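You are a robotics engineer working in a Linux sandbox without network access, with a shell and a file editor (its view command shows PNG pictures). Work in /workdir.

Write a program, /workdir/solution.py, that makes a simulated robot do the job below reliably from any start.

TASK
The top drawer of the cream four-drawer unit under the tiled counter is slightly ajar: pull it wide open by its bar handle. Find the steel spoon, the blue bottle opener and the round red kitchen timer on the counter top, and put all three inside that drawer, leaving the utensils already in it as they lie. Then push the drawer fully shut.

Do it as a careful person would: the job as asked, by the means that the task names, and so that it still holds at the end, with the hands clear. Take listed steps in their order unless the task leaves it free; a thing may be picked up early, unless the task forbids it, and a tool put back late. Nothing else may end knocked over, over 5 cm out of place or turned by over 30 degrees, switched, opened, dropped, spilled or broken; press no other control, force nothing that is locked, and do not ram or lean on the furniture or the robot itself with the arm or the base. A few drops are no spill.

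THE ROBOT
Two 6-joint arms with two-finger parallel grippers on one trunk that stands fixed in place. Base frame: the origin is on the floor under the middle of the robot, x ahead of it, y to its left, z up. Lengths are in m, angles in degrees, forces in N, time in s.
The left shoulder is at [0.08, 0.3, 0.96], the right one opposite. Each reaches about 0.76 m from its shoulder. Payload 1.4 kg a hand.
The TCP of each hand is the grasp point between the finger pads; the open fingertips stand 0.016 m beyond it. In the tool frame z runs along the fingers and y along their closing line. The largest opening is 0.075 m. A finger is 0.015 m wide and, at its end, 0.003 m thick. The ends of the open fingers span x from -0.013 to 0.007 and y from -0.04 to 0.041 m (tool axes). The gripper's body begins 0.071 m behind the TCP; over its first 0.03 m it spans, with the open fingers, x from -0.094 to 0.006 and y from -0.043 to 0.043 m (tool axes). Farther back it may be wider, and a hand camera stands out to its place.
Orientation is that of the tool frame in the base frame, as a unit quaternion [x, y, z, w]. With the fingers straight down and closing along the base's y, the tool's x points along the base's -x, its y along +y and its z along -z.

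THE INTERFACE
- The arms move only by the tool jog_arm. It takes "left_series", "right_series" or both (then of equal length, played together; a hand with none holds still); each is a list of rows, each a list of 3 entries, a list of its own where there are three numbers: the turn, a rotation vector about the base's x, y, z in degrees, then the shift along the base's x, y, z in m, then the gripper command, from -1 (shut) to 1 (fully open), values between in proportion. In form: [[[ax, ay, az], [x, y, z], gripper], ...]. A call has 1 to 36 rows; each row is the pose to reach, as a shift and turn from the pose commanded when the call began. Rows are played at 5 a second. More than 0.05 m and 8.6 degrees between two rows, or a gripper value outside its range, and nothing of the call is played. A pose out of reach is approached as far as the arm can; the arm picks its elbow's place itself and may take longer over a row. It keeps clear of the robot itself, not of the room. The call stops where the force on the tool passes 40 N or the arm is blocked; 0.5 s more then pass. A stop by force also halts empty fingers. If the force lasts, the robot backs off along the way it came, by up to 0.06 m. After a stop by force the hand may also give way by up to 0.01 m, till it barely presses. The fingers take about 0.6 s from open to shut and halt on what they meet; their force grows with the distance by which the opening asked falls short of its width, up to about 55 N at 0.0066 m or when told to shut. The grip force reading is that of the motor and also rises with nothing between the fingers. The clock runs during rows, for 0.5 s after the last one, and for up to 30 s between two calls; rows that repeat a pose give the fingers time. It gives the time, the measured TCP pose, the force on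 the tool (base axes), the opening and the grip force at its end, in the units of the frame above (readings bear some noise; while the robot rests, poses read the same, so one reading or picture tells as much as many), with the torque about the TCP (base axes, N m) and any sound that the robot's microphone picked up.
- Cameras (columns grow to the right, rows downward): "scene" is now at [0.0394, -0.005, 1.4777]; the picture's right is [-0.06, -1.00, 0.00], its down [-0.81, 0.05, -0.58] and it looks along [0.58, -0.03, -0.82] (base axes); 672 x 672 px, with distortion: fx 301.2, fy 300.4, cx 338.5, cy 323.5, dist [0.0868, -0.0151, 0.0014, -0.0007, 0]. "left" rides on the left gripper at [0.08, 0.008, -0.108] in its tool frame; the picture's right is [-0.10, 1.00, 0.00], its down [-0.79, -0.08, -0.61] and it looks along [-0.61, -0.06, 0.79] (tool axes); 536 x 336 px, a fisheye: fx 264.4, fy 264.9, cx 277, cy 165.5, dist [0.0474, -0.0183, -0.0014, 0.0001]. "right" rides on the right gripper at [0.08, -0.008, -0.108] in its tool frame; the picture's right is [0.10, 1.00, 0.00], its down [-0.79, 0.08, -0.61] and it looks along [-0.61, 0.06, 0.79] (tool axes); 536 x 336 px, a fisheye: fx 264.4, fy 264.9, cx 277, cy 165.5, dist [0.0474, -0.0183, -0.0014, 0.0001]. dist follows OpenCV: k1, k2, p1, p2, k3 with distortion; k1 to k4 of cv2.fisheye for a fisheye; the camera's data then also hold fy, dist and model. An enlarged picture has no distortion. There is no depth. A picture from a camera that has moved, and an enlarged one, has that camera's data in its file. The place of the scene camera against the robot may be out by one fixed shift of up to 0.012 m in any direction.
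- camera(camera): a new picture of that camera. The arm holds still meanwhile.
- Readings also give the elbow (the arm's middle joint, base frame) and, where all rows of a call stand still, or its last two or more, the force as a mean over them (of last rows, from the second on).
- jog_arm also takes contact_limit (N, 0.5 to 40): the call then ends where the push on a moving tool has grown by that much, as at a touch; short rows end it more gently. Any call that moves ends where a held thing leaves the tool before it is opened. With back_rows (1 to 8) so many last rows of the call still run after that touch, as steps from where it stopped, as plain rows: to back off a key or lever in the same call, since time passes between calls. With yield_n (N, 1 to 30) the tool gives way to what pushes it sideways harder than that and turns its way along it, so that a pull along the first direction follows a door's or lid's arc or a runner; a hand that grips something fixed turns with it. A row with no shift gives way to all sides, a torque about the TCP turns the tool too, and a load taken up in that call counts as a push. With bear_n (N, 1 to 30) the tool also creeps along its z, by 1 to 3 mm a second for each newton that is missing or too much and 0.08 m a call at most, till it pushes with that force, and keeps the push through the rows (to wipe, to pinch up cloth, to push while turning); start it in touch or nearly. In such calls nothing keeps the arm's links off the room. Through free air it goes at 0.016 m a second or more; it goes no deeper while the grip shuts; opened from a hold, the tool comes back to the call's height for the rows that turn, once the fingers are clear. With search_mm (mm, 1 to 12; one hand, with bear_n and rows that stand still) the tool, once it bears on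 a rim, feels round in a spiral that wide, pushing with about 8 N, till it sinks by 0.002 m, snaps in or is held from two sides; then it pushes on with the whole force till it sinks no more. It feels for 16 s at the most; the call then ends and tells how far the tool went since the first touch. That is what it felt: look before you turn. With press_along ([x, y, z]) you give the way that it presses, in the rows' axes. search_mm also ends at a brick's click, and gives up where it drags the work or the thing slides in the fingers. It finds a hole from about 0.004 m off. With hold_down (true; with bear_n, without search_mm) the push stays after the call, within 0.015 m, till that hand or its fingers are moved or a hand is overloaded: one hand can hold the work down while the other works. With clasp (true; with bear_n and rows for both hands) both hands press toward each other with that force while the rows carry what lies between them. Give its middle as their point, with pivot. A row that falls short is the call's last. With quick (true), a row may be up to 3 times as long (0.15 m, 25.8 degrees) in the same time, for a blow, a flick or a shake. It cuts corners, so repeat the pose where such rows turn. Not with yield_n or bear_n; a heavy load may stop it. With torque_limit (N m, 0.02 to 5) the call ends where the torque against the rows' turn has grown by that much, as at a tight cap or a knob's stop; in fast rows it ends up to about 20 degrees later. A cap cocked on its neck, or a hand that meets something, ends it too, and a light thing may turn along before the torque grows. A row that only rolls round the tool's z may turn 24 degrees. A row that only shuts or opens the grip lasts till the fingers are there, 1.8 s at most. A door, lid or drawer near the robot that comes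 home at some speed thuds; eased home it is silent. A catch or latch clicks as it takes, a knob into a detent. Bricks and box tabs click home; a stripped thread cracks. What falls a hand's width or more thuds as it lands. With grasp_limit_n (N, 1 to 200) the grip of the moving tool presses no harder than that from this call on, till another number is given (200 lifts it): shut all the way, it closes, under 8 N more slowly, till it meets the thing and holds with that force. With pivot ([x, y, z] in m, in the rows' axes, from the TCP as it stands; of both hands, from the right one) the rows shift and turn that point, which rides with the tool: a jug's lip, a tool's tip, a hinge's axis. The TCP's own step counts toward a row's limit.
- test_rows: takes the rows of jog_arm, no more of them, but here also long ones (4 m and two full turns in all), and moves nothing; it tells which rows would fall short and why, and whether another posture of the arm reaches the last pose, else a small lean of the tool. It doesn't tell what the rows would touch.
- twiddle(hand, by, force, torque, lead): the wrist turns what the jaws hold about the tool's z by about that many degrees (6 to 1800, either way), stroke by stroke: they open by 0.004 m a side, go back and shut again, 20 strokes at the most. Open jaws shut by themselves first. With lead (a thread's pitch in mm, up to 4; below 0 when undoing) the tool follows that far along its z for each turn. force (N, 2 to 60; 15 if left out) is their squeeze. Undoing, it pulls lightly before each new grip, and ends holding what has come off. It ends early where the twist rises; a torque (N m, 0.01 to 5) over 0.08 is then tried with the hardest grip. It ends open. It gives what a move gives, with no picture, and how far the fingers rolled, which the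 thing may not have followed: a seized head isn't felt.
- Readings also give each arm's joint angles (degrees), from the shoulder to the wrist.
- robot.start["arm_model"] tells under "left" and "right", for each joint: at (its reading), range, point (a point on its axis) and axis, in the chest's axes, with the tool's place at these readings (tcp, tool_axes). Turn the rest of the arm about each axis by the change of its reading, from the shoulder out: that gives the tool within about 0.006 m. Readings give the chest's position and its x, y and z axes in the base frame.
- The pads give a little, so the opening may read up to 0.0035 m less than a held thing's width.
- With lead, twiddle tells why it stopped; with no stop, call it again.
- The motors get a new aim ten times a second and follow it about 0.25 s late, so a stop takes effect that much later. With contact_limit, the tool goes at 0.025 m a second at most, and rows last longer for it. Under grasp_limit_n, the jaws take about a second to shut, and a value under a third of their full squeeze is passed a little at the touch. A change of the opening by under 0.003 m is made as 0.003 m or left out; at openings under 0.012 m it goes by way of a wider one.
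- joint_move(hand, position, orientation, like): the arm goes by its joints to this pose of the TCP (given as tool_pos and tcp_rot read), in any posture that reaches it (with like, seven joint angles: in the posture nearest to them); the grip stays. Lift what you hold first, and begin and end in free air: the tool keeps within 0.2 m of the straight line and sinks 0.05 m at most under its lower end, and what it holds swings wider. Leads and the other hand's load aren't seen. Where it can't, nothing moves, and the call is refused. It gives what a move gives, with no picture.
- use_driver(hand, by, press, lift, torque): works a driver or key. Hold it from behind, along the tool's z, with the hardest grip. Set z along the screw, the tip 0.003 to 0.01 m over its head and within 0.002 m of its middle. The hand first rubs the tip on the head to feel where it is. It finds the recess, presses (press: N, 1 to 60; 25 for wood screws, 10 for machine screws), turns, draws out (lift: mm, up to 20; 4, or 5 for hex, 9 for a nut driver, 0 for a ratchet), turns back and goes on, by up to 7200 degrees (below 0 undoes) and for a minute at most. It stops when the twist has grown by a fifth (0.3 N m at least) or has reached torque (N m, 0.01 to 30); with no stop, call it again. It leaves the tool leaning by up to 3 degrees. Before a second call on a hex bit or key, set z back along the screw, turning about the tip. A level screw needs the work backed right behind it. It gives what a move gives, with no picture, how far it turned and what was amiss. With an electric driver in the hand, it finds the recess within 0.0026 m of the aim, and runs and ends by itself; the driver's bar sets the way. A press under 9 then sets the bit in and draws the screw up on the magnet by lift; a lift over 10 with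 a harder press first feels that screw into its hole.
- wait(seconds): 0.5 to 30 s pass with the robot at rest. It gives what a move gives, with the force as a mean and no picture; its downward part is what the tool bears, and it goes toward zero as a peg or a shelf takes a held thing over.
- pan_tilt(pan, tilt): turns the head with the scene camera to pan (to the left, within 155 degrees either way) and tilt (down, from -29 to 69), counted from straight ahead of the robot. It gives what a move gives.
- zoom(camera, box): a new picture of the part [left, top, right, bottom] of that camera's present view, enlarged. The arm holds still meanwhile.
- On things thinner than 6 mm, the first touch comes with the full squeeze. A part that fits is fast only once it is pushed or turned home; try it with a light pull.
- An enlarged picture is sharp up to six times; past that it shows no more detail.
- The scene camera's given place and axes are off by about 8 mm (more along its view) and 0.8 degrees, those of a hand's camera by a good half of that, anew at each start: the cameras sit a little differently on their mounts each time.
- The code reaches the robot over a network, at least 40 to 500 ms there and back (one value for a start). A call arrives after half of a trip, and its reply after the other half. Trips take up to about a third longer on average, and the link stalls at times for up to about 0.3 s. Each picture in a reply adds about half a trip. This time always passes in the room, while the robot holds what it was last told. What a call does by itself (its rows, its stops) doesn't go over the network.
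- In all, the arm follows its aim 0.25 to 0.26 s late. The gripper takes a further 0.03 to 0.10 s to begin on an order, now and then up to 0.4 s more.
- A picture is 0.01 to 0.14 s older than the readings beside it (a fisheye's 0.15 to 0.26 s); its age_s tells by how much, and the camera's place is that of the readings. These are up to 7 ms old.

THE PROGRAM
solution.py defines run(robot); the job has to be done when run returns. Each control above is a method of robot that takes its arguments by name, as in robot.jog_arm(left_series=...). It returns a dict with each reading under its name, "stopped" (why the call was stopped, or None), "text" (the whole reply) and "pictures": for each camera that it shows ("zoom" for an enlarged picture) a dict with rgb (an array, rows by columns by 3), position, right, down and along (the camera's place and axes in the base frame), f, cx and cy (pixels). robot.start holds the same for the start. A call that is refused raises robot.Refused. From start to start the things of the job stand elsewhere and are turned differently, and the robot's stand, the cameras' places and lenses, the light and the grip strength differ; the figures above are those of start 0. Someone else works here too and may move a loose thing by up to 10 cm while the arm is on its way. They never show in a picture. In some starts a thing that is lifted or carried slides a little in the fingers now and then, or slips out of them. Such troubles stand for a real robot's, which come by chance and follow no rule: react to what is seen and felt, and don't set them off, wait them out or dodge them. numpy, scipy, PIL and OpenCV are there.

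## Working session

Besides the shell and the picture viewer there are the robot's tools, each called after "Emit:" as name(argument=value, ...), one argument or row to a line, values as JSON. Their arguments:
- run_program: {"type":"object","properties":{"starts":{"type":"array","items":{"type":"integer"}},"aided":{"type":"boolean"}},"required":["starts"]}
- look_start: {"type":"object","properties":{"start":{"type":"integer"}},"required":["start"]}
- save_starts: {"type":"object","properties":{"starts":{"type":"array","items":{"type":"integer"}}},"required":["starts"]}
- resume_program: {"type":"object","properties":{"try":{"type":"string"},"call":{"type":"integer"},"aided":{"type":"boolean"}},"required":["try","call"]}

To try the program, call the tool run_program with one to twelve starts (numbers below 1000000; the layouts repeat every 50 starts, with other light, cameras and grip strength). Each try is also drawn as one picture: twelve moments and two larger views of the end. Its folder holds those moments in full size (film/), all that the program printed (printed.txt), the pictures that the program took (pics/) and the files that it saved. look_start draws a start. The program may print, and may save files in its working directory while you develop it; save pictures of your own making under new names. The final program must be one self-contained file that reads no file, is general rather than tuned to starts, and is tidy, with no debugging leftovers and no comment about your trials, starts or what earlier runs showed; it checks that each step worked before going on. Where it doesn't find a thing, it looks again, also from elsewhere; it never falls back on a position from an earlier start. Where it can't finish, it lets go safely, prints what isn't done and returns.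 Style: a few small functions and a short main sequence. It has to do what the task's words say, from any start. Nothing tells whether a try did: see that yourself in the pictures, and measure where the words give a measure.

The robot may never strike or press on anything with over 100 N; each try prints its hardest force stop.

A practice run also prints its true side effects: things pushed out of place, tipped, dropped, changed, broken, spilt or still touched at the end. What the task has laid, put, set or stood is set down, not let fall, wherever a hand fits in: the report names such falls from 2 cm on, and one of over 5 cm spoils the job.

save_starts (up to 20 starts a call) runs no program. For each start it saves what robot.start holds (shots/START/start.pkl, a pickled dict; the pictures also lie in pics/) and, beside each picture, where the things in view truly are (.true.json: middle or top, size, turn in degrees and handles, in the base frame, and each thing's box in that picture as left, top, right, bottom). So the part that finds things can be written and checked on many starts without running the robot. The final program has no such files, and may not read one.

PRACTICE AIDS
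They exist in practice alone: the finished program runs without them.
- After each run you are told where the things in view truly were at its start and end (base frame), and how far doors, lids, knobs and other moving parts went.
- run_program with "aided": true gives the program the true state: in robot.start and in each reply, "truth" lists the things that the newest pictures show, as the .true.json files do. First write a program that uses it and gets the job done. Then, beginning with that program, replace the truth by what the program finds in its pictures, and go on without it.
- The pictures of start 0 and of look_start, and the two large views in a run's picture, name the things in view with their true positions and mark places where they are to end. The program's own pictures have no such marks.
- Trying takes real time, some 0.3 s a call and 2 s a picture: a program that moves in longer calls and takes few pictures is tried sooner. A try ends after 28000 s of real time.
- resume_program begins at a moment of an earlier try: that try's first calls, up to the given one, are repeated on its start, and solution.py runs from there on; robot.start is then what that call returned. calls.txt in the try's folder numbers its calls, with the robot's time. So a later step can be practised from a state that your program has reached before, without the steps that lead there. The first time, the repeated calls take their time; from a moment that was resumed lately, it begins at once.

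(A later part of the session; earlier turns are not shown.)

```bash
cd /workdir; cat dev/c_plan.py
```

```text
# ---------------------------------------------------------------- planning

@dataclass
class Grasp:
    yaw: float
    tilt: float
    lean: float
    offset: np.ndarray  # from the thing's place to the TCP
    score: float

    @property
    def R(self):
        return orient(self.yaw, self.tilt, self.lean)


def hover_gap(kind):
    return 0.075 if kind is TIMER else 0.045


def plan_grasps(kitchen, hand, thing):
    """The ways to grip a thing where it lies, best first."""
    kind = thing.kind
    if kind is TIMER:
        yaw, tilt, lean, height = grid(degrees(-180, 170, 10), degrees(0, 64, 4), degrees(-6, 6, 6),
                                       [kind.grip_height, 0.033, 0.042])
        R = orient(yaw, tilt, lean)
        offset = height[:, None] * UP
        cost = 0.4 * (height - kind.grip_height) + 0.03 * np.abs(lean)
    else:
        yaw, tilt, lean, slide = grid(thing.yaw + np.r_[degrees(-12, 12, 6), degrees(168, 192, 6)],
                                      degrees(-25, 55, 5), degrees(-35, 35, 5), [-0.015, 0, 0.008])
        R = orient(yaw, tilt, lean)
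        sink = (kind.grip_height - tip_drop(R, kind.opening)) / R[:, 2, 2]
        offset = (slide[:, None] * heading(thing.yaw) + kind.grip_height * UP
                  - (sink[:, None] * R[..., 2]) + 0.003 * R[..., 0])
        cost = 0.04 * lean ** 2 + 0.04 * np.abs(np.sin(yaw - thing.yaw)) + 0.3 * np.abs(slide)
    q, spare = solve(hand, thing.at + offset, R)
    above, spare_above = solve(hand, thing.at + offset - hover_gap(kind) * R[..., 2], R)
    spare = np.minimum(spare, spare_above)
    ok = np.flatnonzero(spare > 0.002)
    balls = hand_balls(kind.opening)
    clear = np.minimum(kitchen.clearance(hand, q[ok], balls, ignore=kind),
                       kitchen.clearance(hand, above[ok], balls, ignore=kind))
    score = np.minimum(clear, 0.015) + np.minimum(spare[ok], 0.015) - cost[ok] - 0.012 * (tilt[ok] - 0.15) ** 2
    return [Grasp(yaw[i], tilt[i], lean[i], offset[i], s)
            for s, c, i in sorted(zip(score, clear, ok), reverse=True) if c > 0.003]


@dataclass
class Spot:
    thing: Thing
    p: np.ndarray
    R: np.ndarray
    score: float


def plan_spot(kitchen, hand, thing, grasp):
    """The best place on the drawer's free floor for a thing held with this grasp, or None."""
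    kind = thing.kind
    depth, v, turn = grid(np.arange(FRONT + 0.02, -kitchen.bar_u, 0.01), np.arange(0.02 - SIDE, SIDE, 0.012),
                          kitchen.yaw - thing.yaw + degrees(0, 350, 10))
    at = kitchen.point(kitchen.bar_u + depth, v, FLOOR)
    room = np.full(len(at), 1.0)
    for along, height, radius in kind.balls:
        part = at + along * heading(thing.yaw + turn) + 0.04 * UP
        u_part, v_part, _ = kitchen.local(part).T
        gaps = [kitchen.free_floor(part)[0], u_part - kitchen.bar_u - FRONT, SIDE - np.abs(v_part), -u_part]
        for other in kitchen.things.values():
            if other.kind is not kind and other.at[2] < COUNTER:
                gaps += [np.linalg.norm((part - b[:3])[:, :2], axis=1) - b[3] + 0.008 for b in other.balls()]
        room = np.minimum(room, np.min(gaps, 0) - radius)
    tilts, leans = ((degrees(-5, 5, 5), [0.0]) if kind is TIMER else (degrees(-10, 10, 10), degrees(-24, 24, 12)))
    i, tilt, lean = grid(np.flatnonzero(room > 0.006), tilts, leans)
    R = orient(grasp.yaw + turn[i], grasp.tilt + tilt, grasp.lean + lean)
    p = at[i] + R @ (grasp.R.T @ (grasp.offset - kind.grip_height * UP)) + kind.grip_height * UP
    p[:, 2] = np.maximum(p[:, 2], FLOOR + tip_drop(R, kind.width))
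    q, spare = solve(hand, p, R)
    above, spare_above = solve(hand, p + 0.09 * UP, R)
    spare = np.minimum(spare, spare_above)
    score = (np.minimum(room[i], 0.022) - 0.15 * room[i] + 0.5 * np.minimum(spare, 0.012)
             - 0.03 * np.abs(tilt) - 0.008 * np.abs(lean) - 0.02 * (grasp.lean + lean) ** 2)
    ok = np.flatnonzero(spare > 0.002)
    ok = ok[np.argsort(-score[ok])[:6000]]
    if not len(ok):
        return None
    balls = hand_balls(min(kind.width + 0.014, WIDEST))
    clear = np.minimum(kitchen.clearance(hand, q[ok], balls, ignore=kind),
                       kitchen.clearance(hand, above[ok], balls, ignore=kind))
    score = score[ok] + 1.5 * np.minimum(clear, 0.018) - (clear < 0.003)
    best = ok[score.argmax()]
    if score.max() < -0.5:
        return None
    spot = Spot(Thing(kind, at[i[best]], thing.yaw + turn[i[best]]), p[best], R[best], score.max())
    spot.dbg = (room[i[best]], clear[score.argmax()], spare[best], np.degrees(tilt[best]), np.degrees(lean[best]))
    return spot


def plan_move(kitchen, hand, thing):
    """The grasp and the place in the drawer that suit each other best, or None."""
    tried, plans = [], []
    for grasp in plan_grasps(kitchen, hand, thing):
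        key = np.array([np.cos(grasp.yaw - thing.yaw) * (thing.kind is not TIMER), grasp.tilt, grasp.lean])
        if len(tried) < 8 and all(np.abs(key - other).max() > 0.15 for other in tried):
            tried.append(key)
            spot = plan_spot(kitchen, hand, thing, grasp)
            if spot:
                plans.append((grasp, spot))
    return max(plans, key=lambda plan: plan[0].score + plan[1].score, default=None)


def plan_slide(kitchen, widest):
    """A grip on the bar that the left arm can keep from where it is to widest: a function from extension to pose."""
    side, along, tilt, first, last = (a[:, None] for a in grid(
        [-1, 1], [-0.04, 0, 0.04], degrees(-30, 30, 10), degrees(45, 80, 7), degrees(-10, 60, 10)))

    def pose(out, i=slice(None)):
        lean = first[i] + (last[i] - first[i]) * np.clip(out / widest, 0, 1)
        R = orient((kitchen.yaw + side[i] * np.pi / 2 + 0 * lean).ravel(), (tilt[i] + 0 * lean).ravel(),
                   (-side[i] * lean).ravel()).reshape(*lean.shape, 3, 3)
        return kitchen.point(BAR_SHUT - out + 0 * lean, along[i] + 0 * lean, BAR + 0 * lean) + 0.004 * R[..., 2], R

    outs = np.linspace(kitchen.out - 0.01, widest, 9)
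    q, spare = solve("left", *pose(outs))
    clear = kitchen.clearance("left", q, hand_balls(0.03), out=outs[:, None])
    spare, clear = spare.min(1), clear.min(1)
    score = (np.minimum(spare, 0.02) + np.minimum(clear, 0.025) - (spare < 0.003) - (clear < 0.01)
             - (0.008 * np.abs(tilt) + 0.005 * np.abs(first - last) + 0.05 * np.abs(along))[:, 0])
    best = score.argmax()
    if score[best] > -0.5: print('slide', round(widest,3), side[best], along[best], np.degrees([tilt[best], first[best], last[best]]).ravel(), spare[best].round(3), clear[best].round(3))
    return (lambda out: pose(np.atleast_1d(out), best)) if score[best] > -0.5 else None


def plan_opening(kitchen):
    """The widest opening that keeps the drawer off the robot's column, and the grip for it."""
    for widest in np.arange(TRAVEL - 0.015, 0.3, -0.015):
        u, v, _ = kitchen.local(np.zeros(3))
        if np.hypot(max(BAR_SHUT + PANEL - widest - u, 0), max(abs(v) - SIDE - 0.03, 0)) > 0.125:
            slide = plan_slide(kitchen, widest)
            if slide:
                return widest, slide
    raise Trouble("the left arm cannot draw the drawer wide open")


def plan_push(kitchen):
    """The arm, and its pose, that best presses the shut drawer's front with its fingertips."""
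    side, along, tilt, lean = grid([-1, 1], [-0.22, -0.17, 0.17], degrees(-40, 40, 10), degrees(50, 85, 7))
    R = orient(kitchen.yaw + side * np.pi / 2, tilt, -side * lean)
    p = kitchen.point(BAR_SHUT + PANEL + 0.005, along, BAR) - 0.016 * R[..., 2]
    plans = []
    for hand in MOUNT:
        q, spare = solve(hand, p, R)
        spare = np.minimum(spare, solve(hand, p - 0.09 * kitchen.u, R)[1])
        clear = kitchen.clearance(hand, q, hand_balls(0), out=0)
        score = np.minimum(spare, 0.04) + 2 * np.minimum(clear, 0.02) + 0.03 * (R[..., 2] @ kitchen.u)
        best = score.argmax()

        plans.append((score[best], hand, p[best], R[best]))
    return max(plans, key=lambda plan: plan[0])[1:]


def plan_route(kitchen, hand, start, goal, balls, held=None):
    """Joint angles to pass on the way. A held thing is kept level, low and over the counter or the drawer."""
    def cost(vias):
        ends = np.broadcast_to(np.stack([start, goal]), (len(vias), 2, 6))
        way = np.concatenate([ends[:, :1], vias, ends[:, 1:]], 1)
        q = way[:, :-1, None] + np.linspace(0.1, 1, 7)[:, None] * np.diff(way, axis=1)[:, :, None]
        clear = kitchen.clearance(hand, q, balls, ignore=held)
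        p, R, _ = forward(hand, q)
        steps = np.linalg.norm(np.diff(p.reshape(len(p), -1, 3), axis=1, prepend=p[:, :1, 0]), axis=-1)
        each = 600 * np.maximum(0.03 - clear, 0) ** 2 + 40 * np.maximum(0.008 - clear, 0)
        if held:
            u, v, z = np.moveaxis(kitchen.local(p), -1, 0)
            beside = np.maximum(np.abs(v) - SIDE + 0.05, kitchen.bar_u + FRONT + 0.04 - u)
            each += 8 * np.clip(np.minimum(beside, 0.05 - u), 0, 0.1) + 1.5 * np.maximum(z - COUNTER, 0)
            each += 2 * np.linalg.norm(R[..., 2, :] - forward(hand, start)[1][2], axis=-1) ** 2
        each = each.reshape(steps.shape) * (steps + 0.01) / 0.3
        return each.sum(1) + 0.03 * np.linalg.norm(np.diff(way, axis=1), axis=-1).sum(1), clear.min((1, 2))

    rng = np.random.default_rng(0)
    best = start + np.array([[0.25], [0.5], [0.75]]) * (goal - start)
    if not held and cost(best[None])[1][0] > 0.03:
        return [goal]
    for spread in np.geomspace(0.5, 0.05, 12):
        noise = rng.normal(size=(120, 3, 6)) * rng.integers(0, 2, (120, 3, 1)) + rng.normal(size=(120, 1, 6))
        vias = np.clip(best + spread * rng.uniform(0, 1, (120, 1, 1)) * noise, Q_LOW + 0.1, Q_HIGH - 0.02)
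        vias[0] = best
        costs, clear = cost(vias)
        best, clearest = vias[costs.argmin()], clear[costs.argmin()]
    if held or clearest<0.01: print('route', hand, held and held.name, costs.min().round(3), clearest.round(3))
    return [*best, goal]
```

```bash
cd /workdir; cat dev/d_arm.py dev/truth.py dev/exp4.py dev/show.py dev/geo1.py
```

```text
# ---------------------------------------------------------------- moving

class Arm:
    def __init__(self, robot, hand):
        self.robot, self.hand, self.state = robot, hand, robot.start
        self.opening = WIDEST

    @property
    def p(self):
        return np.array(self.state[self.hand + "_tool_pos"])

    @property
    def R(self):
        return Rotation.from_quat(self.state[self.hand + "_tcp_rot"]).as_matrix()

    @property
    def q(self):
        return solve(self.hand, self.p, self.R)[0]

    @property
    def width(self):
        return self.state[self.hand + "_width"]

    @property
    def force(self):
        return np.array(self.state[self.hand + "_contact_force"])

    def play(self, places, turns, **limits):
        """Pass through these tool poses; returns why it was stopped, or None."""
        p, R = self.p, self.R
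        for i in range(0, len(places), 36):
            poses = list(zip(places[i:i + 36], turns[i:i + 36]))
            rows = [[Rotation.from_matrix(S @ R.T).as_rotvec(degrees=True).tolist(), (s - p).tolist(),
                     2 * self.opening / WIDEST - 1] for s, S in poses]
            self.state = self.robot.jog_arm(**{self.hand + "_series": rows}, **limits)
            if self.state["stopped"]:
                return self.state["stopped"]
            p, R = poses[-1]
        return None

    def line(self, p, R=None, step=0.025, **limits):
        turn = np.zeros(3) if R is None else Rotation.from_matrix(R @ self.R.T).as_rotvec()
        count = int(max(np.linalg.norm(p - self.p) / step, np.linalg.norm(turn) / 0.1)) + 1
        share = np.arange(1, count + 1)[:, None] / count
        return self.play(self.p + share * (p - self.p), Rotation.from_rotvec(share * turn).as_matrix() @ self.R,
                         **limits)

    def settle(self, p, R, within=0.002):
        """Go to a pose close by, making up for the soft joints."""
        for _ in range(4):
            if np.linalg.norm(p - self.p) < within or self.line(p, R):
                return

    def follow(self, way, step=0.035):
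        """Swing through these joint angles; returns why it was stopped, or None."""
        way = np.array([self.q, *way])
        fine = np.concatenate([np.linspace(a, b, 200) for a, b in zip(way, way[1:])])
        p, R, _ = forward(self.hand, fine)
        turns = Rotation.from_matrix(R[1:] @ np.swapaxes(R[:-1], 1, 2)).magnitude()
        rows = np.cumsum(np.maximum(np.linalg.norm(np.diff(p, axis=0), axis=1) / step, turns / 0.12))
        picks = np.minimum(np.searchsorted(rows, np.linspace(0, rows[-1], int(rows[-1]) + 2)[1:]) + 1, len(p) - 1)
        return self.play(p[picks], R[picks])

    def travel(self, kitchen, goal):
        stopped = self.follow(plan_route(kitchen, self.hand, self.q, goal, hand_balls(self.opening)))
        if stopped:
            raise Trouble(f"the {self.hand} arm was stopped on its way: {stopped}")

    def grip(self, opening, **limits):
        self.opening = float(np.clip(opening, 0, WIDEST))
        return self.play([self.p], [self.R], **limits)

    def look(self):
        return self.robot.camera(camera=self.hand)["pictures"][self.hand]

    @property
    def folded(self):
        return np.radians([0 if self.hand == "left" else -60, -40, 120, 70, 0, 0])

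    def fold(self):
        """From the starting pose: rise over the counter's height, then draw back out of the view."""
        self.line(self.p + [-0.01, 0, 0.07])
        self.follow([np.r_[self.q[0], self.folded[1:]], self.folded])

GRIP_SHIFT = {'opener': 0.008, 'spoon': 0.012}
def true_kitchen(truth):
    t = [t for t in truth if t['name'] == 'top drawer'][0]
    a = unit(np.array(t['axis'], float)); yaw = np.arctan2(-a[1], -a[0])
    H = np.array(t['handles'][0]) * [1, 1, 0]
    return Kitchen(H - a * (t['now'] - BAR_SHUT), yaw, t['now'])
def true_thing(truth, kind):
    for t in truth:
        if t['name'] == {'timer': 'kitchen timer', 'opener': 'bottle opener', 'spoon': 'steel spoon'}[kind.name]:
            yaw = np.radians(t['yaw']); c = np.array(t['centre']); c[2] = COUNTER if c[2] > 0.88 else FLOOR
            return Thing(kind, c + GRIP_SHIFT.get(kind.name, 0) * heading(yaw), yaw)
def true_free():
    C = Kitchen.CELL
    m = np.zeros((int((BACK - FRONT) / C), int(2 * SIDE / C)), bool)
    for u0, u1, v0, v1 in [(.136, .27, .158, .182), (.27, .426, .142, .198), (.148, .31, .072, .088), (.31, .414, .053, .107), (.131, .35, -.007, .007), (.35, .43, -.024, .024), (.211, .3, -.075, -.065), (.3, .351, -.085, -.055), (.198, .285, -.2, -.12), (.285, .39, -.17, -.15)]:
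        m[int((u0 - FRONT) / C):int((u1 - FRONT) / C), int((v0 + SIDE) / C):int((v1 + SIDE) / C)] = 1
    tall = ndimage.binary_opening(m, np.ones((17, 17)))
    return np.stack([ndimage.distance_transform_edt(~a) * C for a in (m, tall)], -1)
import pickle
LOG=[]
def log(tag,pic,**kw):
    LOG.append(dict(tag=tag,pic=pic,truth=LAST[0],**kw))
LAST=[None]
class Spy:
    def __init__(s,robot): s._r=robot; s.start=robot.start; s.Refused=robot.Refused
    def __getattr__(s,n):
        f=getattr(s._r,n)
        def g(**kw):
            r=f(**kw)
            if r.get('truth'): LAST[0]=r['truth']
            return r
        return g
def job(robot):
    L,Rr=Arm(robot,'left'),Arm(robot,'right')
    robot.pan_tilt(pan=-8,tilt=52)
    L.fold(); Rr.fold()
    view=robot.camera(camera='scene')['pictures']['scene']; log('scene',view); T=LAST[0]
    k=true_kitchen(T)
    for kind in (TIMER,OPENER,SPOON): k.things[kind]=true_thing(T,kind)
    log('front',enlarge(robot,view,k.point(*grid([-0.1,0.02],[-0.32,0.32],[0.76,0.9]))))
    log('counter',enlarge(robot,view,k.point(*grid([-0.01,0.33],[-0.68,-0.05],[0.9]))))
    widest,slide=plan_opening(k)
    p,R=slide(k.out); p,R=p[0],R[0]
    L.opening=0.045
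    L.travel(k,solve('left',p-0.06*R[:,2],R)[0]); L.settle(p-0.06*R[:,2],R)
    log('bar1',L.look(),p=L.p,R=L.R,w=L.width)
    L.settle(p-0.03*R[:,2],R)
    log('bar2',L.look(),p=L.p,R=L.R,w=L.width)
    print('bar in',L.line(p,R,step=0.008),(L.p-p)@R)
    L.grip(0); print('bar width',L.width,(L.p-p)@R)
    log('bar3',L.look(),p=L.p,R=L.R,w=L.width)
    P,Rs=slide(np.arange(k.out+0.005,widest,0.015)); P=P+(L.p-p)
    print('pull',L.play(P,Rs),k.local(L.p)-k.local(P[-1]),L.force,L.width)
    k.out=BAR_SHUT-k.local(L.p-0.004*L.R[:,2])[0]; held=(L.p,L.R)
    L.grip(0.035); L.line(L.p-0.04*L.R[:,2]); L.travel(k,L.folded)
    log('drawer',enlarge(robot,view,k.point(*grid([k.bar_u,0.0],[-0.3,0.3],[0.754,0.85]))),out=k.out)
    print('out',k.out,[t['now'] for t in LAST[0] if t['name']=='top drawer'])
    k.free=true_free()
    for kind in (TIMER,OPENER,SPOON):
        th=k.things[kind]; pl=plan_move(k,'right',th)
        if not pl: print(kind.name,'NO PLAN'); continue
        g,sp=pl; R=g.R; p=th.at+g.offset; z=R[:,2]
        print(kind.name,'tilt,lean',np.degrees([g.tilt,g.lean]).round(),np.round(sp.dbg,3))
        Rr.opening=kind.opening
        h=p-hover_gap(kind)*z
        Rr.travel(k,solve('right',h,R)[0]); Rr.settle(h,R)
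        log('h1'+kind.name,Rr.look(),p=Rr.p,R=Rr.R,w=Rr.width)
        t2=true_thing(LAST[0],kind)
        if t2 is not None and np.linalg.norm(t2.at-th.at)>0.01: print('MOVED',t2.at-th.at); k.things[kind]=t2; Rr.travel(k,Rr.folded); continue
        Rr.settle(h+0.02*z,R)
        log('h2'+kind.name,Rr.look(),p=Rr.p,R=Rr.R,w=Rr.width)
        f0=Rr.force
        if kind is TIMER: st=Rr.line(p,R,step=0.006,contact_limit=20)
        else:
            Rr.line(p-0.012*z,R)
            for i in range(2):
                st=Rr.play([Rr.p]*7,[Rr.R]*7,bear_n=3); print('   bear',st,((Rr.p-p)@R).round(4),Rr.force)
            if kind is OPENER: print(Rr.state['text'][:200].replace('\n',' '))
        print('  down',st,((Rr.p-p)@R).round(4),f0,Rr.force)
        log('h3'+kind.name,Rr.look(),p=Rr.p,R=Rr.R,w=Rr.width)
        if st and kind is TIMER: Rr.line(h,R); Rr.travel(k,Rr.folded); continue
        Rr.grip(0); print('  width',Rr.width,((Rr.p-p)@R).round(4),Rr.force); zg=Rr.p[2]-p[2]
        st=Rr.line(Rr.p+0.02*UP-0.02*z); print('  lift',st,Rr.width)
        log('h4'+kind.name,Rr.look(),p=Rr.p,R=Rr.R,w=Rr.width)
        if Rr.width<0.002: Rr.travel(k,Rr.folded); continue
        balls=np.r_[hand_balls(kind.width),np.c_[(th.balls()[:,:3]-p)@R,th.balls()[:,3]]]
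        st=Rr.follow(plan_route(k,'right',Rr.q,solve('right',sp.p+0.06*UP,sp.R)[0],balls,kind),step=0.025); print('  carry',st,Rr.width)
        if st: print(Rr.state['text'][:600]); Rr.grip(kind.opening); Rr.travel(k,Rr.folded); continue
        Rr.settle(sp.p+0.025*UP,sp.R); f0=Rr.force
        for i in range(2): st=Rr.play([Rr.p]*9,[Rr.R]*9,bear_n=3,press_along=[0,0,-1]); print('  set',st,(Rr.p-sp.p).round(4),'zg',round(zg,4),Rr.force)
        log('h5'+kind.name,Rr.look(),p=Rr.p,R=Rr.R,w=Rr.width)
        Rr.grip(kind.width+0.014); Rr.line(Rr.p+0.09*UP); k.things[kind]=sp.thing
        Rr.travel(k,Rr.folded)
        log('drawer',enlarge(robot,view,k.point(*grid([k.bar_u,0.0],[-0.3,0.3],[0.754,0.85]))),out=k.out)
        t2=true_thing(LAST[0],kind); print('  lies',t2 and (t2.at-sp.thing.at).round(4))
    p,R=held; L.opening=0.04
    L.travel(k,solve('left',p-0.04*R[:,2],R)[0]); L.settle(p-0.03*R[:,2],R); L.line(p,R,step=0.008); L.grip(0); print('bar width',L.width)
    P,Rs=slide(np.arange(k.out,0.045,-0.012)); P=P+(L.p-P[0]); k.things={}; k.free=None
    print('push',L.play(P,Rs),L.force); k.out=0.05
    L.grip(0.035); L.line(L.p-0.05*L.R[:,2]); 
    hand,p,R=plan_push(k); A=L if hand=='left' else Rr
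    if A is Rr: L.travel(k,L.folded)
    A.opening=0; A.travel(k,solve(hand,p-0.08*k.u,R)[0]); A.settle(p-0.07*k.u,R); f0=A.force
    A.line(p-0.03*k.u,R,step=0.008)
    for i in range(2): st=A.play([A.p]*10,[A.R]*10,bear_n=12,press_along=k.u.tolist()); print('shut',hand,st,(k.local(A.p)-k.local(p)).round(4),A.force)
    A.line(p-0.07*k.u,R); k.out=0; A.travel(k,A.folded)
    log('shut',enlarge(robot,view,k.point(*grid([-0.1,0.02],[-0.32,0.32],[0.76,0.9]))))
def run(robot):
    try: job(Spy(robot))
    finally: pickle.dump(LOG,open('log.pkl','wb'))
import sys,pickle,glob,re
for f in ('a_core','b_cam','truth'): exec(open(f'dev/{f}.py').read())
def tile(ims,cols,out='pics/mont.png'):
    h=max(m.shape[0] for m in ims); w=max(m.shape[1] for m in ims)
    W=np.zeros((h*((len(ims)+cols-1)//cols),w*cols,3),'u1')
    for i,m in enumerate(ims): W[h*(i//cols):h*(i//cols)+m.shape[0],w*(i%cols):w*(i%cols)+m.shape[1]]=m if m.ndim==3 else m[...,None]
    cv2.imwrite(out,W[...,::-1])
def label(im,t): 
    im=np.ascontiguousarray(im); cv2.putText(im,t,(3,14),0,0.5,(255,255,0)); return im
if __name__=='__main__':
    ims=[]
    for d in sys.argv[3:]:
      for e in pickle.load(open(glob.glob(f'runs/{d}*/log.pkl')[0],'rb')):
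        if re.match(sys.argv[1],e['tag']):
            im=e['pic']['rgb'].copy()
            if e.get('truth'):
              for t in e['truth']:
                c=t.get('centre')
                if t['name']=='top drawer': c=t['handles'][0]
                if c and t['name'] in ('top drawer','dial','bottle opener','steel spoon'):
                    x,y=project(e['pic'],np.array(c)); cv2.circle(im,(int(x),int(y)),3,(0,255,0),-1)
            ims.append(label(im,d+' '+e['tag']))
    tile(ims,int(sys.argv[2]))
import sys; sys.path.insert(0,'dev')
from kin import *
import pickle
out=pickle.load(open('runs/006_start2/geo.pkl','rb'))
def rect(pic,o,a,b,ra,rb,res=0.0004,grid=0.02):
    A=np.arange(*ra,res); B=np.arange(*rb,res)
    P=o+A[None,:,None]*a+B[:,None,None]*b
    uv=project(pic,P.reshape(-1,3)).reshape(len(B),len(A),2).astype('f4')
    im=cv2.remap(np.ascontiguousarray(pic['rgb'][...,::-1]),uv[...,0],uv[...,1],cv2.INTER_LINEAR)
    im=(255*(im/255.)**0.6).astype('u1')
    for g in np.arange(np.ceil(ra[0]/grid),ra[1]/grid):
        x=int((g*grid-ra[0])/res); im[::3,x]=(0,255,255); cv2.putText(im,f'{g*grid*100:.0f}',(x+2,12),0,0.4,(0,255,255))
    for g in np.arange(np.ceil(rb[0]/grid),rb[1]/grid):
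        y=int((g*grid-rb[0])/res); im[y,::3]=(0,255,255); cv2.putText(im,f'{g*grid*100:.0f}',(2,y+12),0,0.4,(0,255,255))
    return im
if __name__=='__main__':
    ims=[]
    for (pic,p,R),ax,off in zip(out[:3],(1,0,0),(-0.02,0,0)):
        print((p-0.1*R[:,2]-pic['position'])@R)
        ims.append(rect(pic,p+off*R[:,0],-R[:,2],R[:,ax],(-0.04,0.22),(-0.13,0.13)))
    cv2.imwrite('pics/mont.png',np.hstack(ims))
```

```bash
cd /workdir; ls shots/0 shots/0/pics; cat shots/0/pics/*scene.true.json | head -c 3500; echo; python3 dev/show.py 'scene|front|counter|drawer' 4 009_start13
```

```text
shots/0:
pics
start.pkl

shots/0/pics:
000_left.json
000_left.png
000_left.true.json
000_right.json
000_right.png
000_right.true.json
000_scene.json
000_scene.png
000_scene.true.json
{"time_s": 0.0, "things": [{"name": "top drawer", "centre": [0.86, -0.097, 0.772], "handles": [[0.687, 0.076, 0.789]], "moves": "slides", "axis": [-0.71, 0.71, 0.0], "now": 0.05, "shut_open": [0.0, 0.475], "box": [248, 217, 398, 340]}, {"name": "bottle opener", "centre": [0.69, -0.284, 0.912], "size": [0.14, 0.041, 0.023], "yaw": -129.0, "tilt": 0, "foot_top_z": [0.9, 0.923], "handles": [[0.71, -0.26, 0.911]], "box": [404, 234, 452, 261]}, {"name": "steel spoon", "centre": [0.462, -0.368, 0.908], "size": [0.17, 0.036, 0.016], "yaw": 135.0, "tilt": 0, "foot_top_z": [0.9, 0.916]}, {"name": "kitchen timer", "centre": [0.543, -0.201, 0.917], "size": [0.062, 0.062, 0.034], "yaw": -128.0, "tilt": 0, "foot_top_z": [0.9, 0.934], "box": [395, 280, 421, 299]}, {"name": "dial", "centre": [0.543, -0.201, 0.948], "moves": "turns", "axis": [0.0, 0.0, -1.0], "pivot": [0.543, -0.201, 0.939], "now": 0.0, "shut_open": [0.0, 355.0], "box": [396, 266, 423, 290]}, {"name": "hand towel", "centre": [0.52, 0.588, 1.116], "corners":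 [[0.613, 0.478, 1.223], [0.633, 0.497, 1.196], [0.43, 0.699, 1.065], [0.404, 0.682, 1.064]], "top_z": 1.237, "own_corners": [[0.406, 0.678, 0.989], [0.609, 0.481, 0.992], [0.626, 0.504, 0.995], [0.43, 0.696, 0.999]], "lies_open": 0.07, "box": [-16, 135, 117, 289]}, {"name": "left cupboard door", "centre": [0.38, -0.367, 0.506], "handles": [[0.215, -0.467, 0.739]], "moves": "turns", "axis": [0.0, 0.0, -1.0], "pivot": [0.533, -0.203, 0.505], "now": 0.0, "shut_open": [0.0, 108.0], "box": [379, 315, 578, 454]}, {"name": "blender lid", "centre": [0.499, -0.64, 0.922], "size": [0.136, 0.136, 0.045], "yaw": -135.0, "tilt": 0, "foot_top_z": [0.9, 0.945], "handles": [[0.499, -0.64, 0.935]], "box": [563, 267, 632, 293]}]}
```

View /workdir/pics/mont.png

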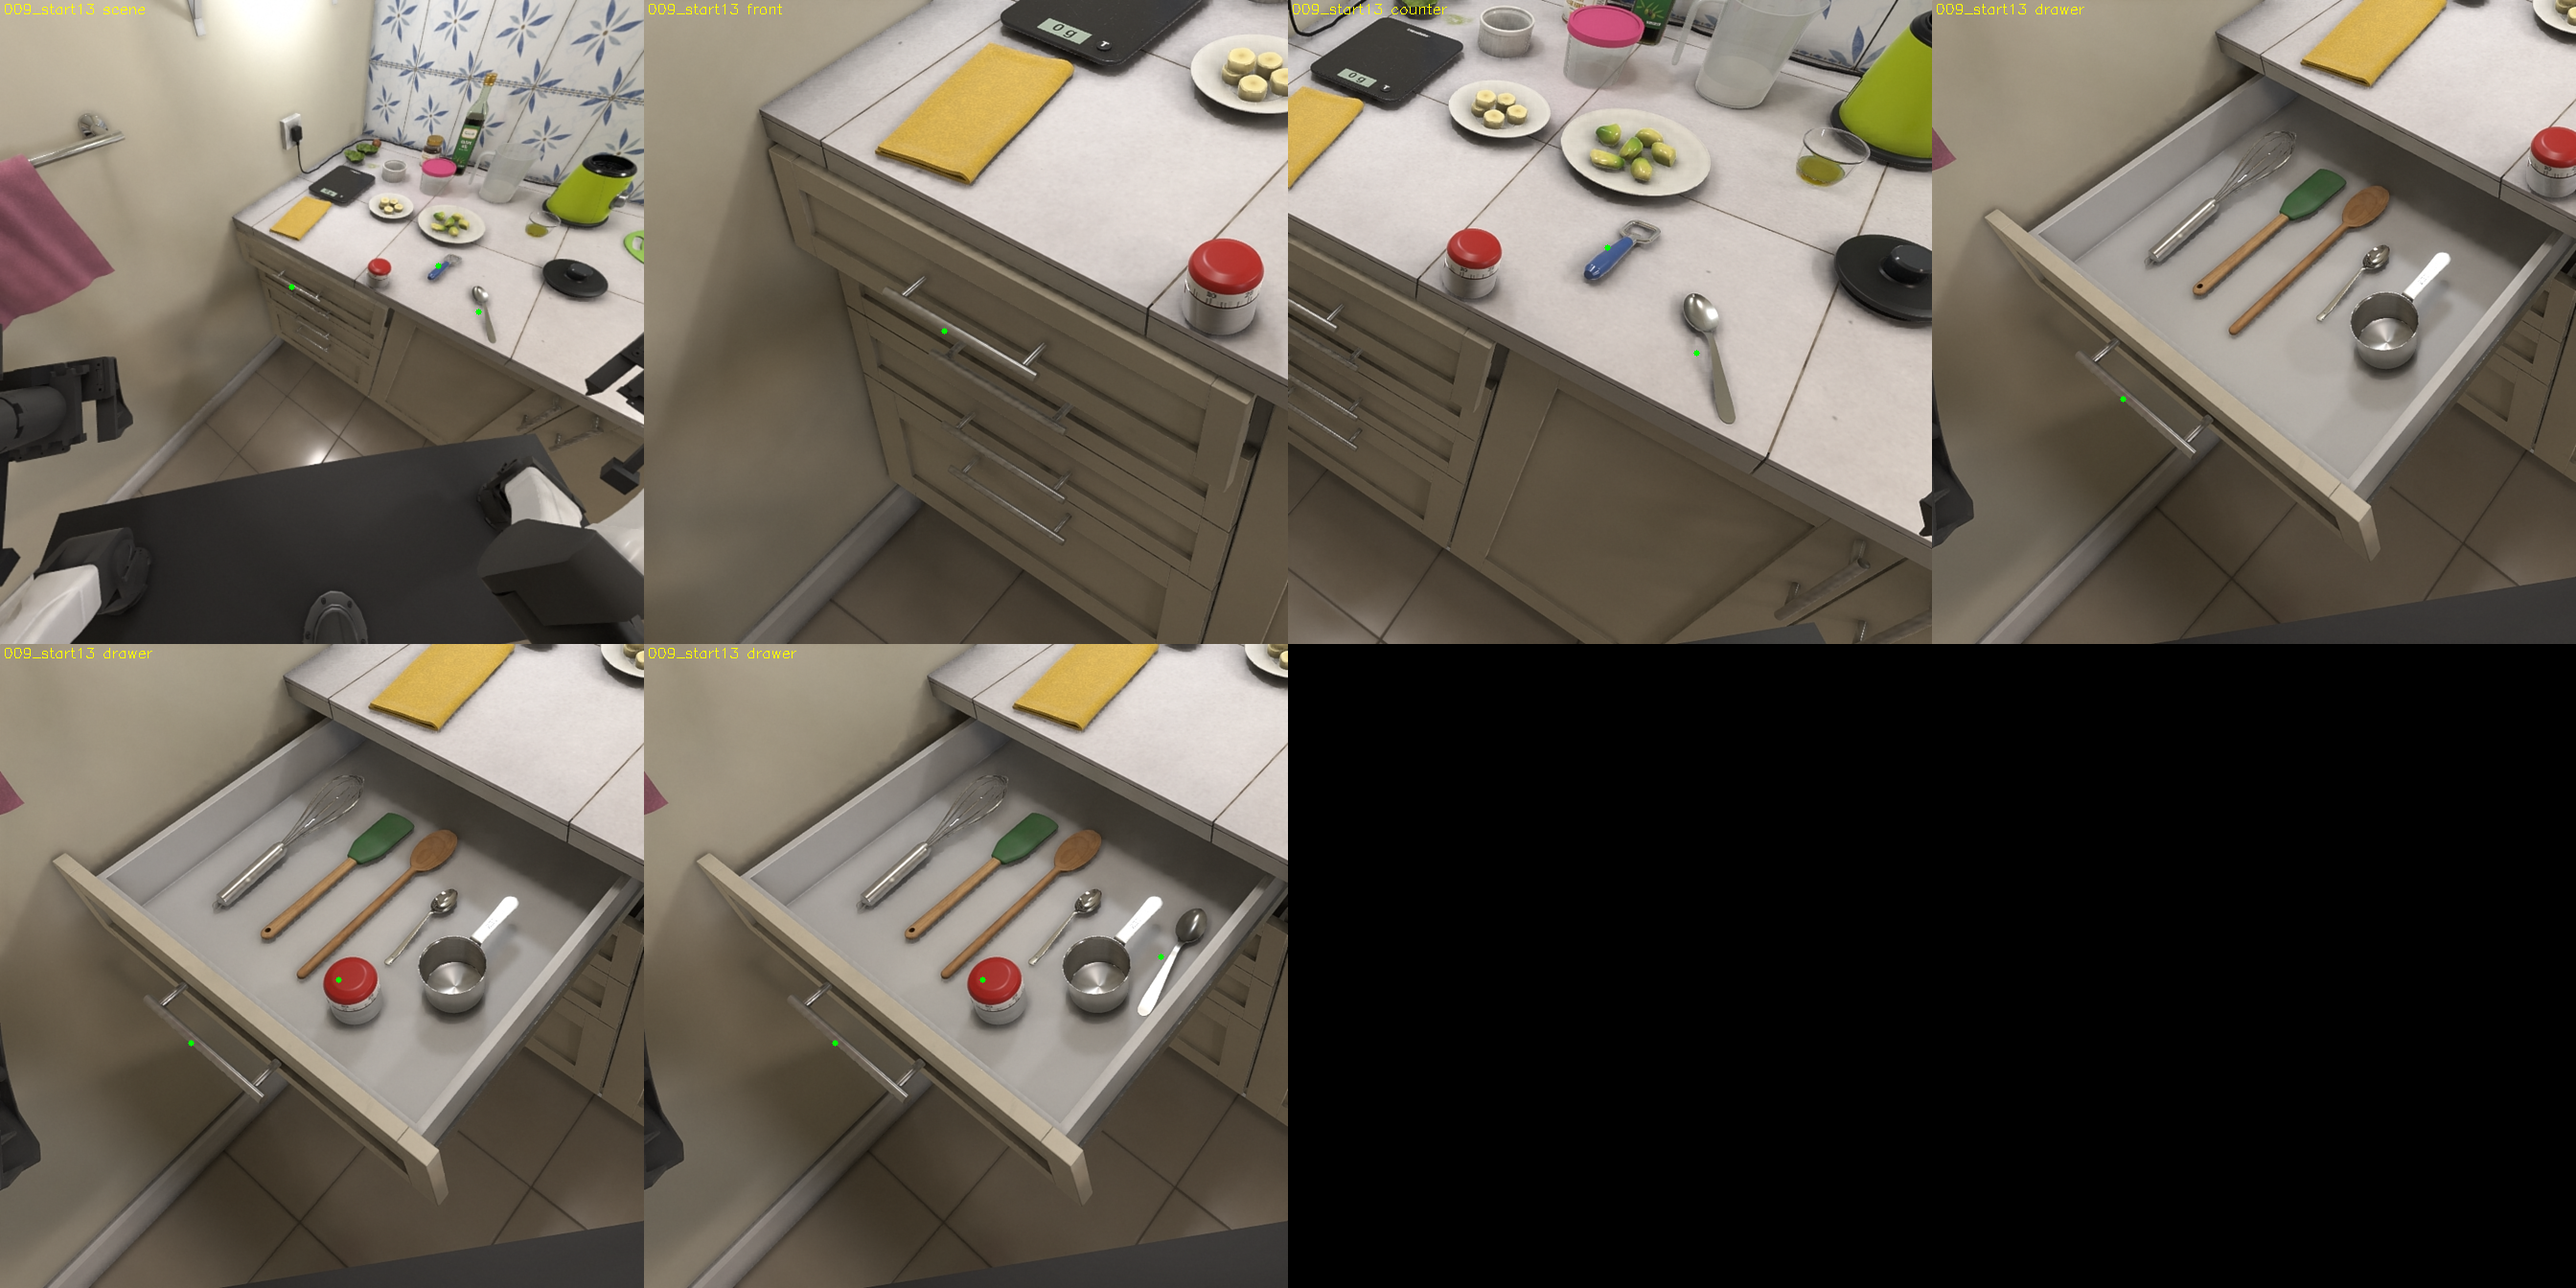

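```bash
cd /workdir; python3 dev/show.py 'bar[12]|h[123]' 4 009_start4 008_start0
```

```text
(no output)
```

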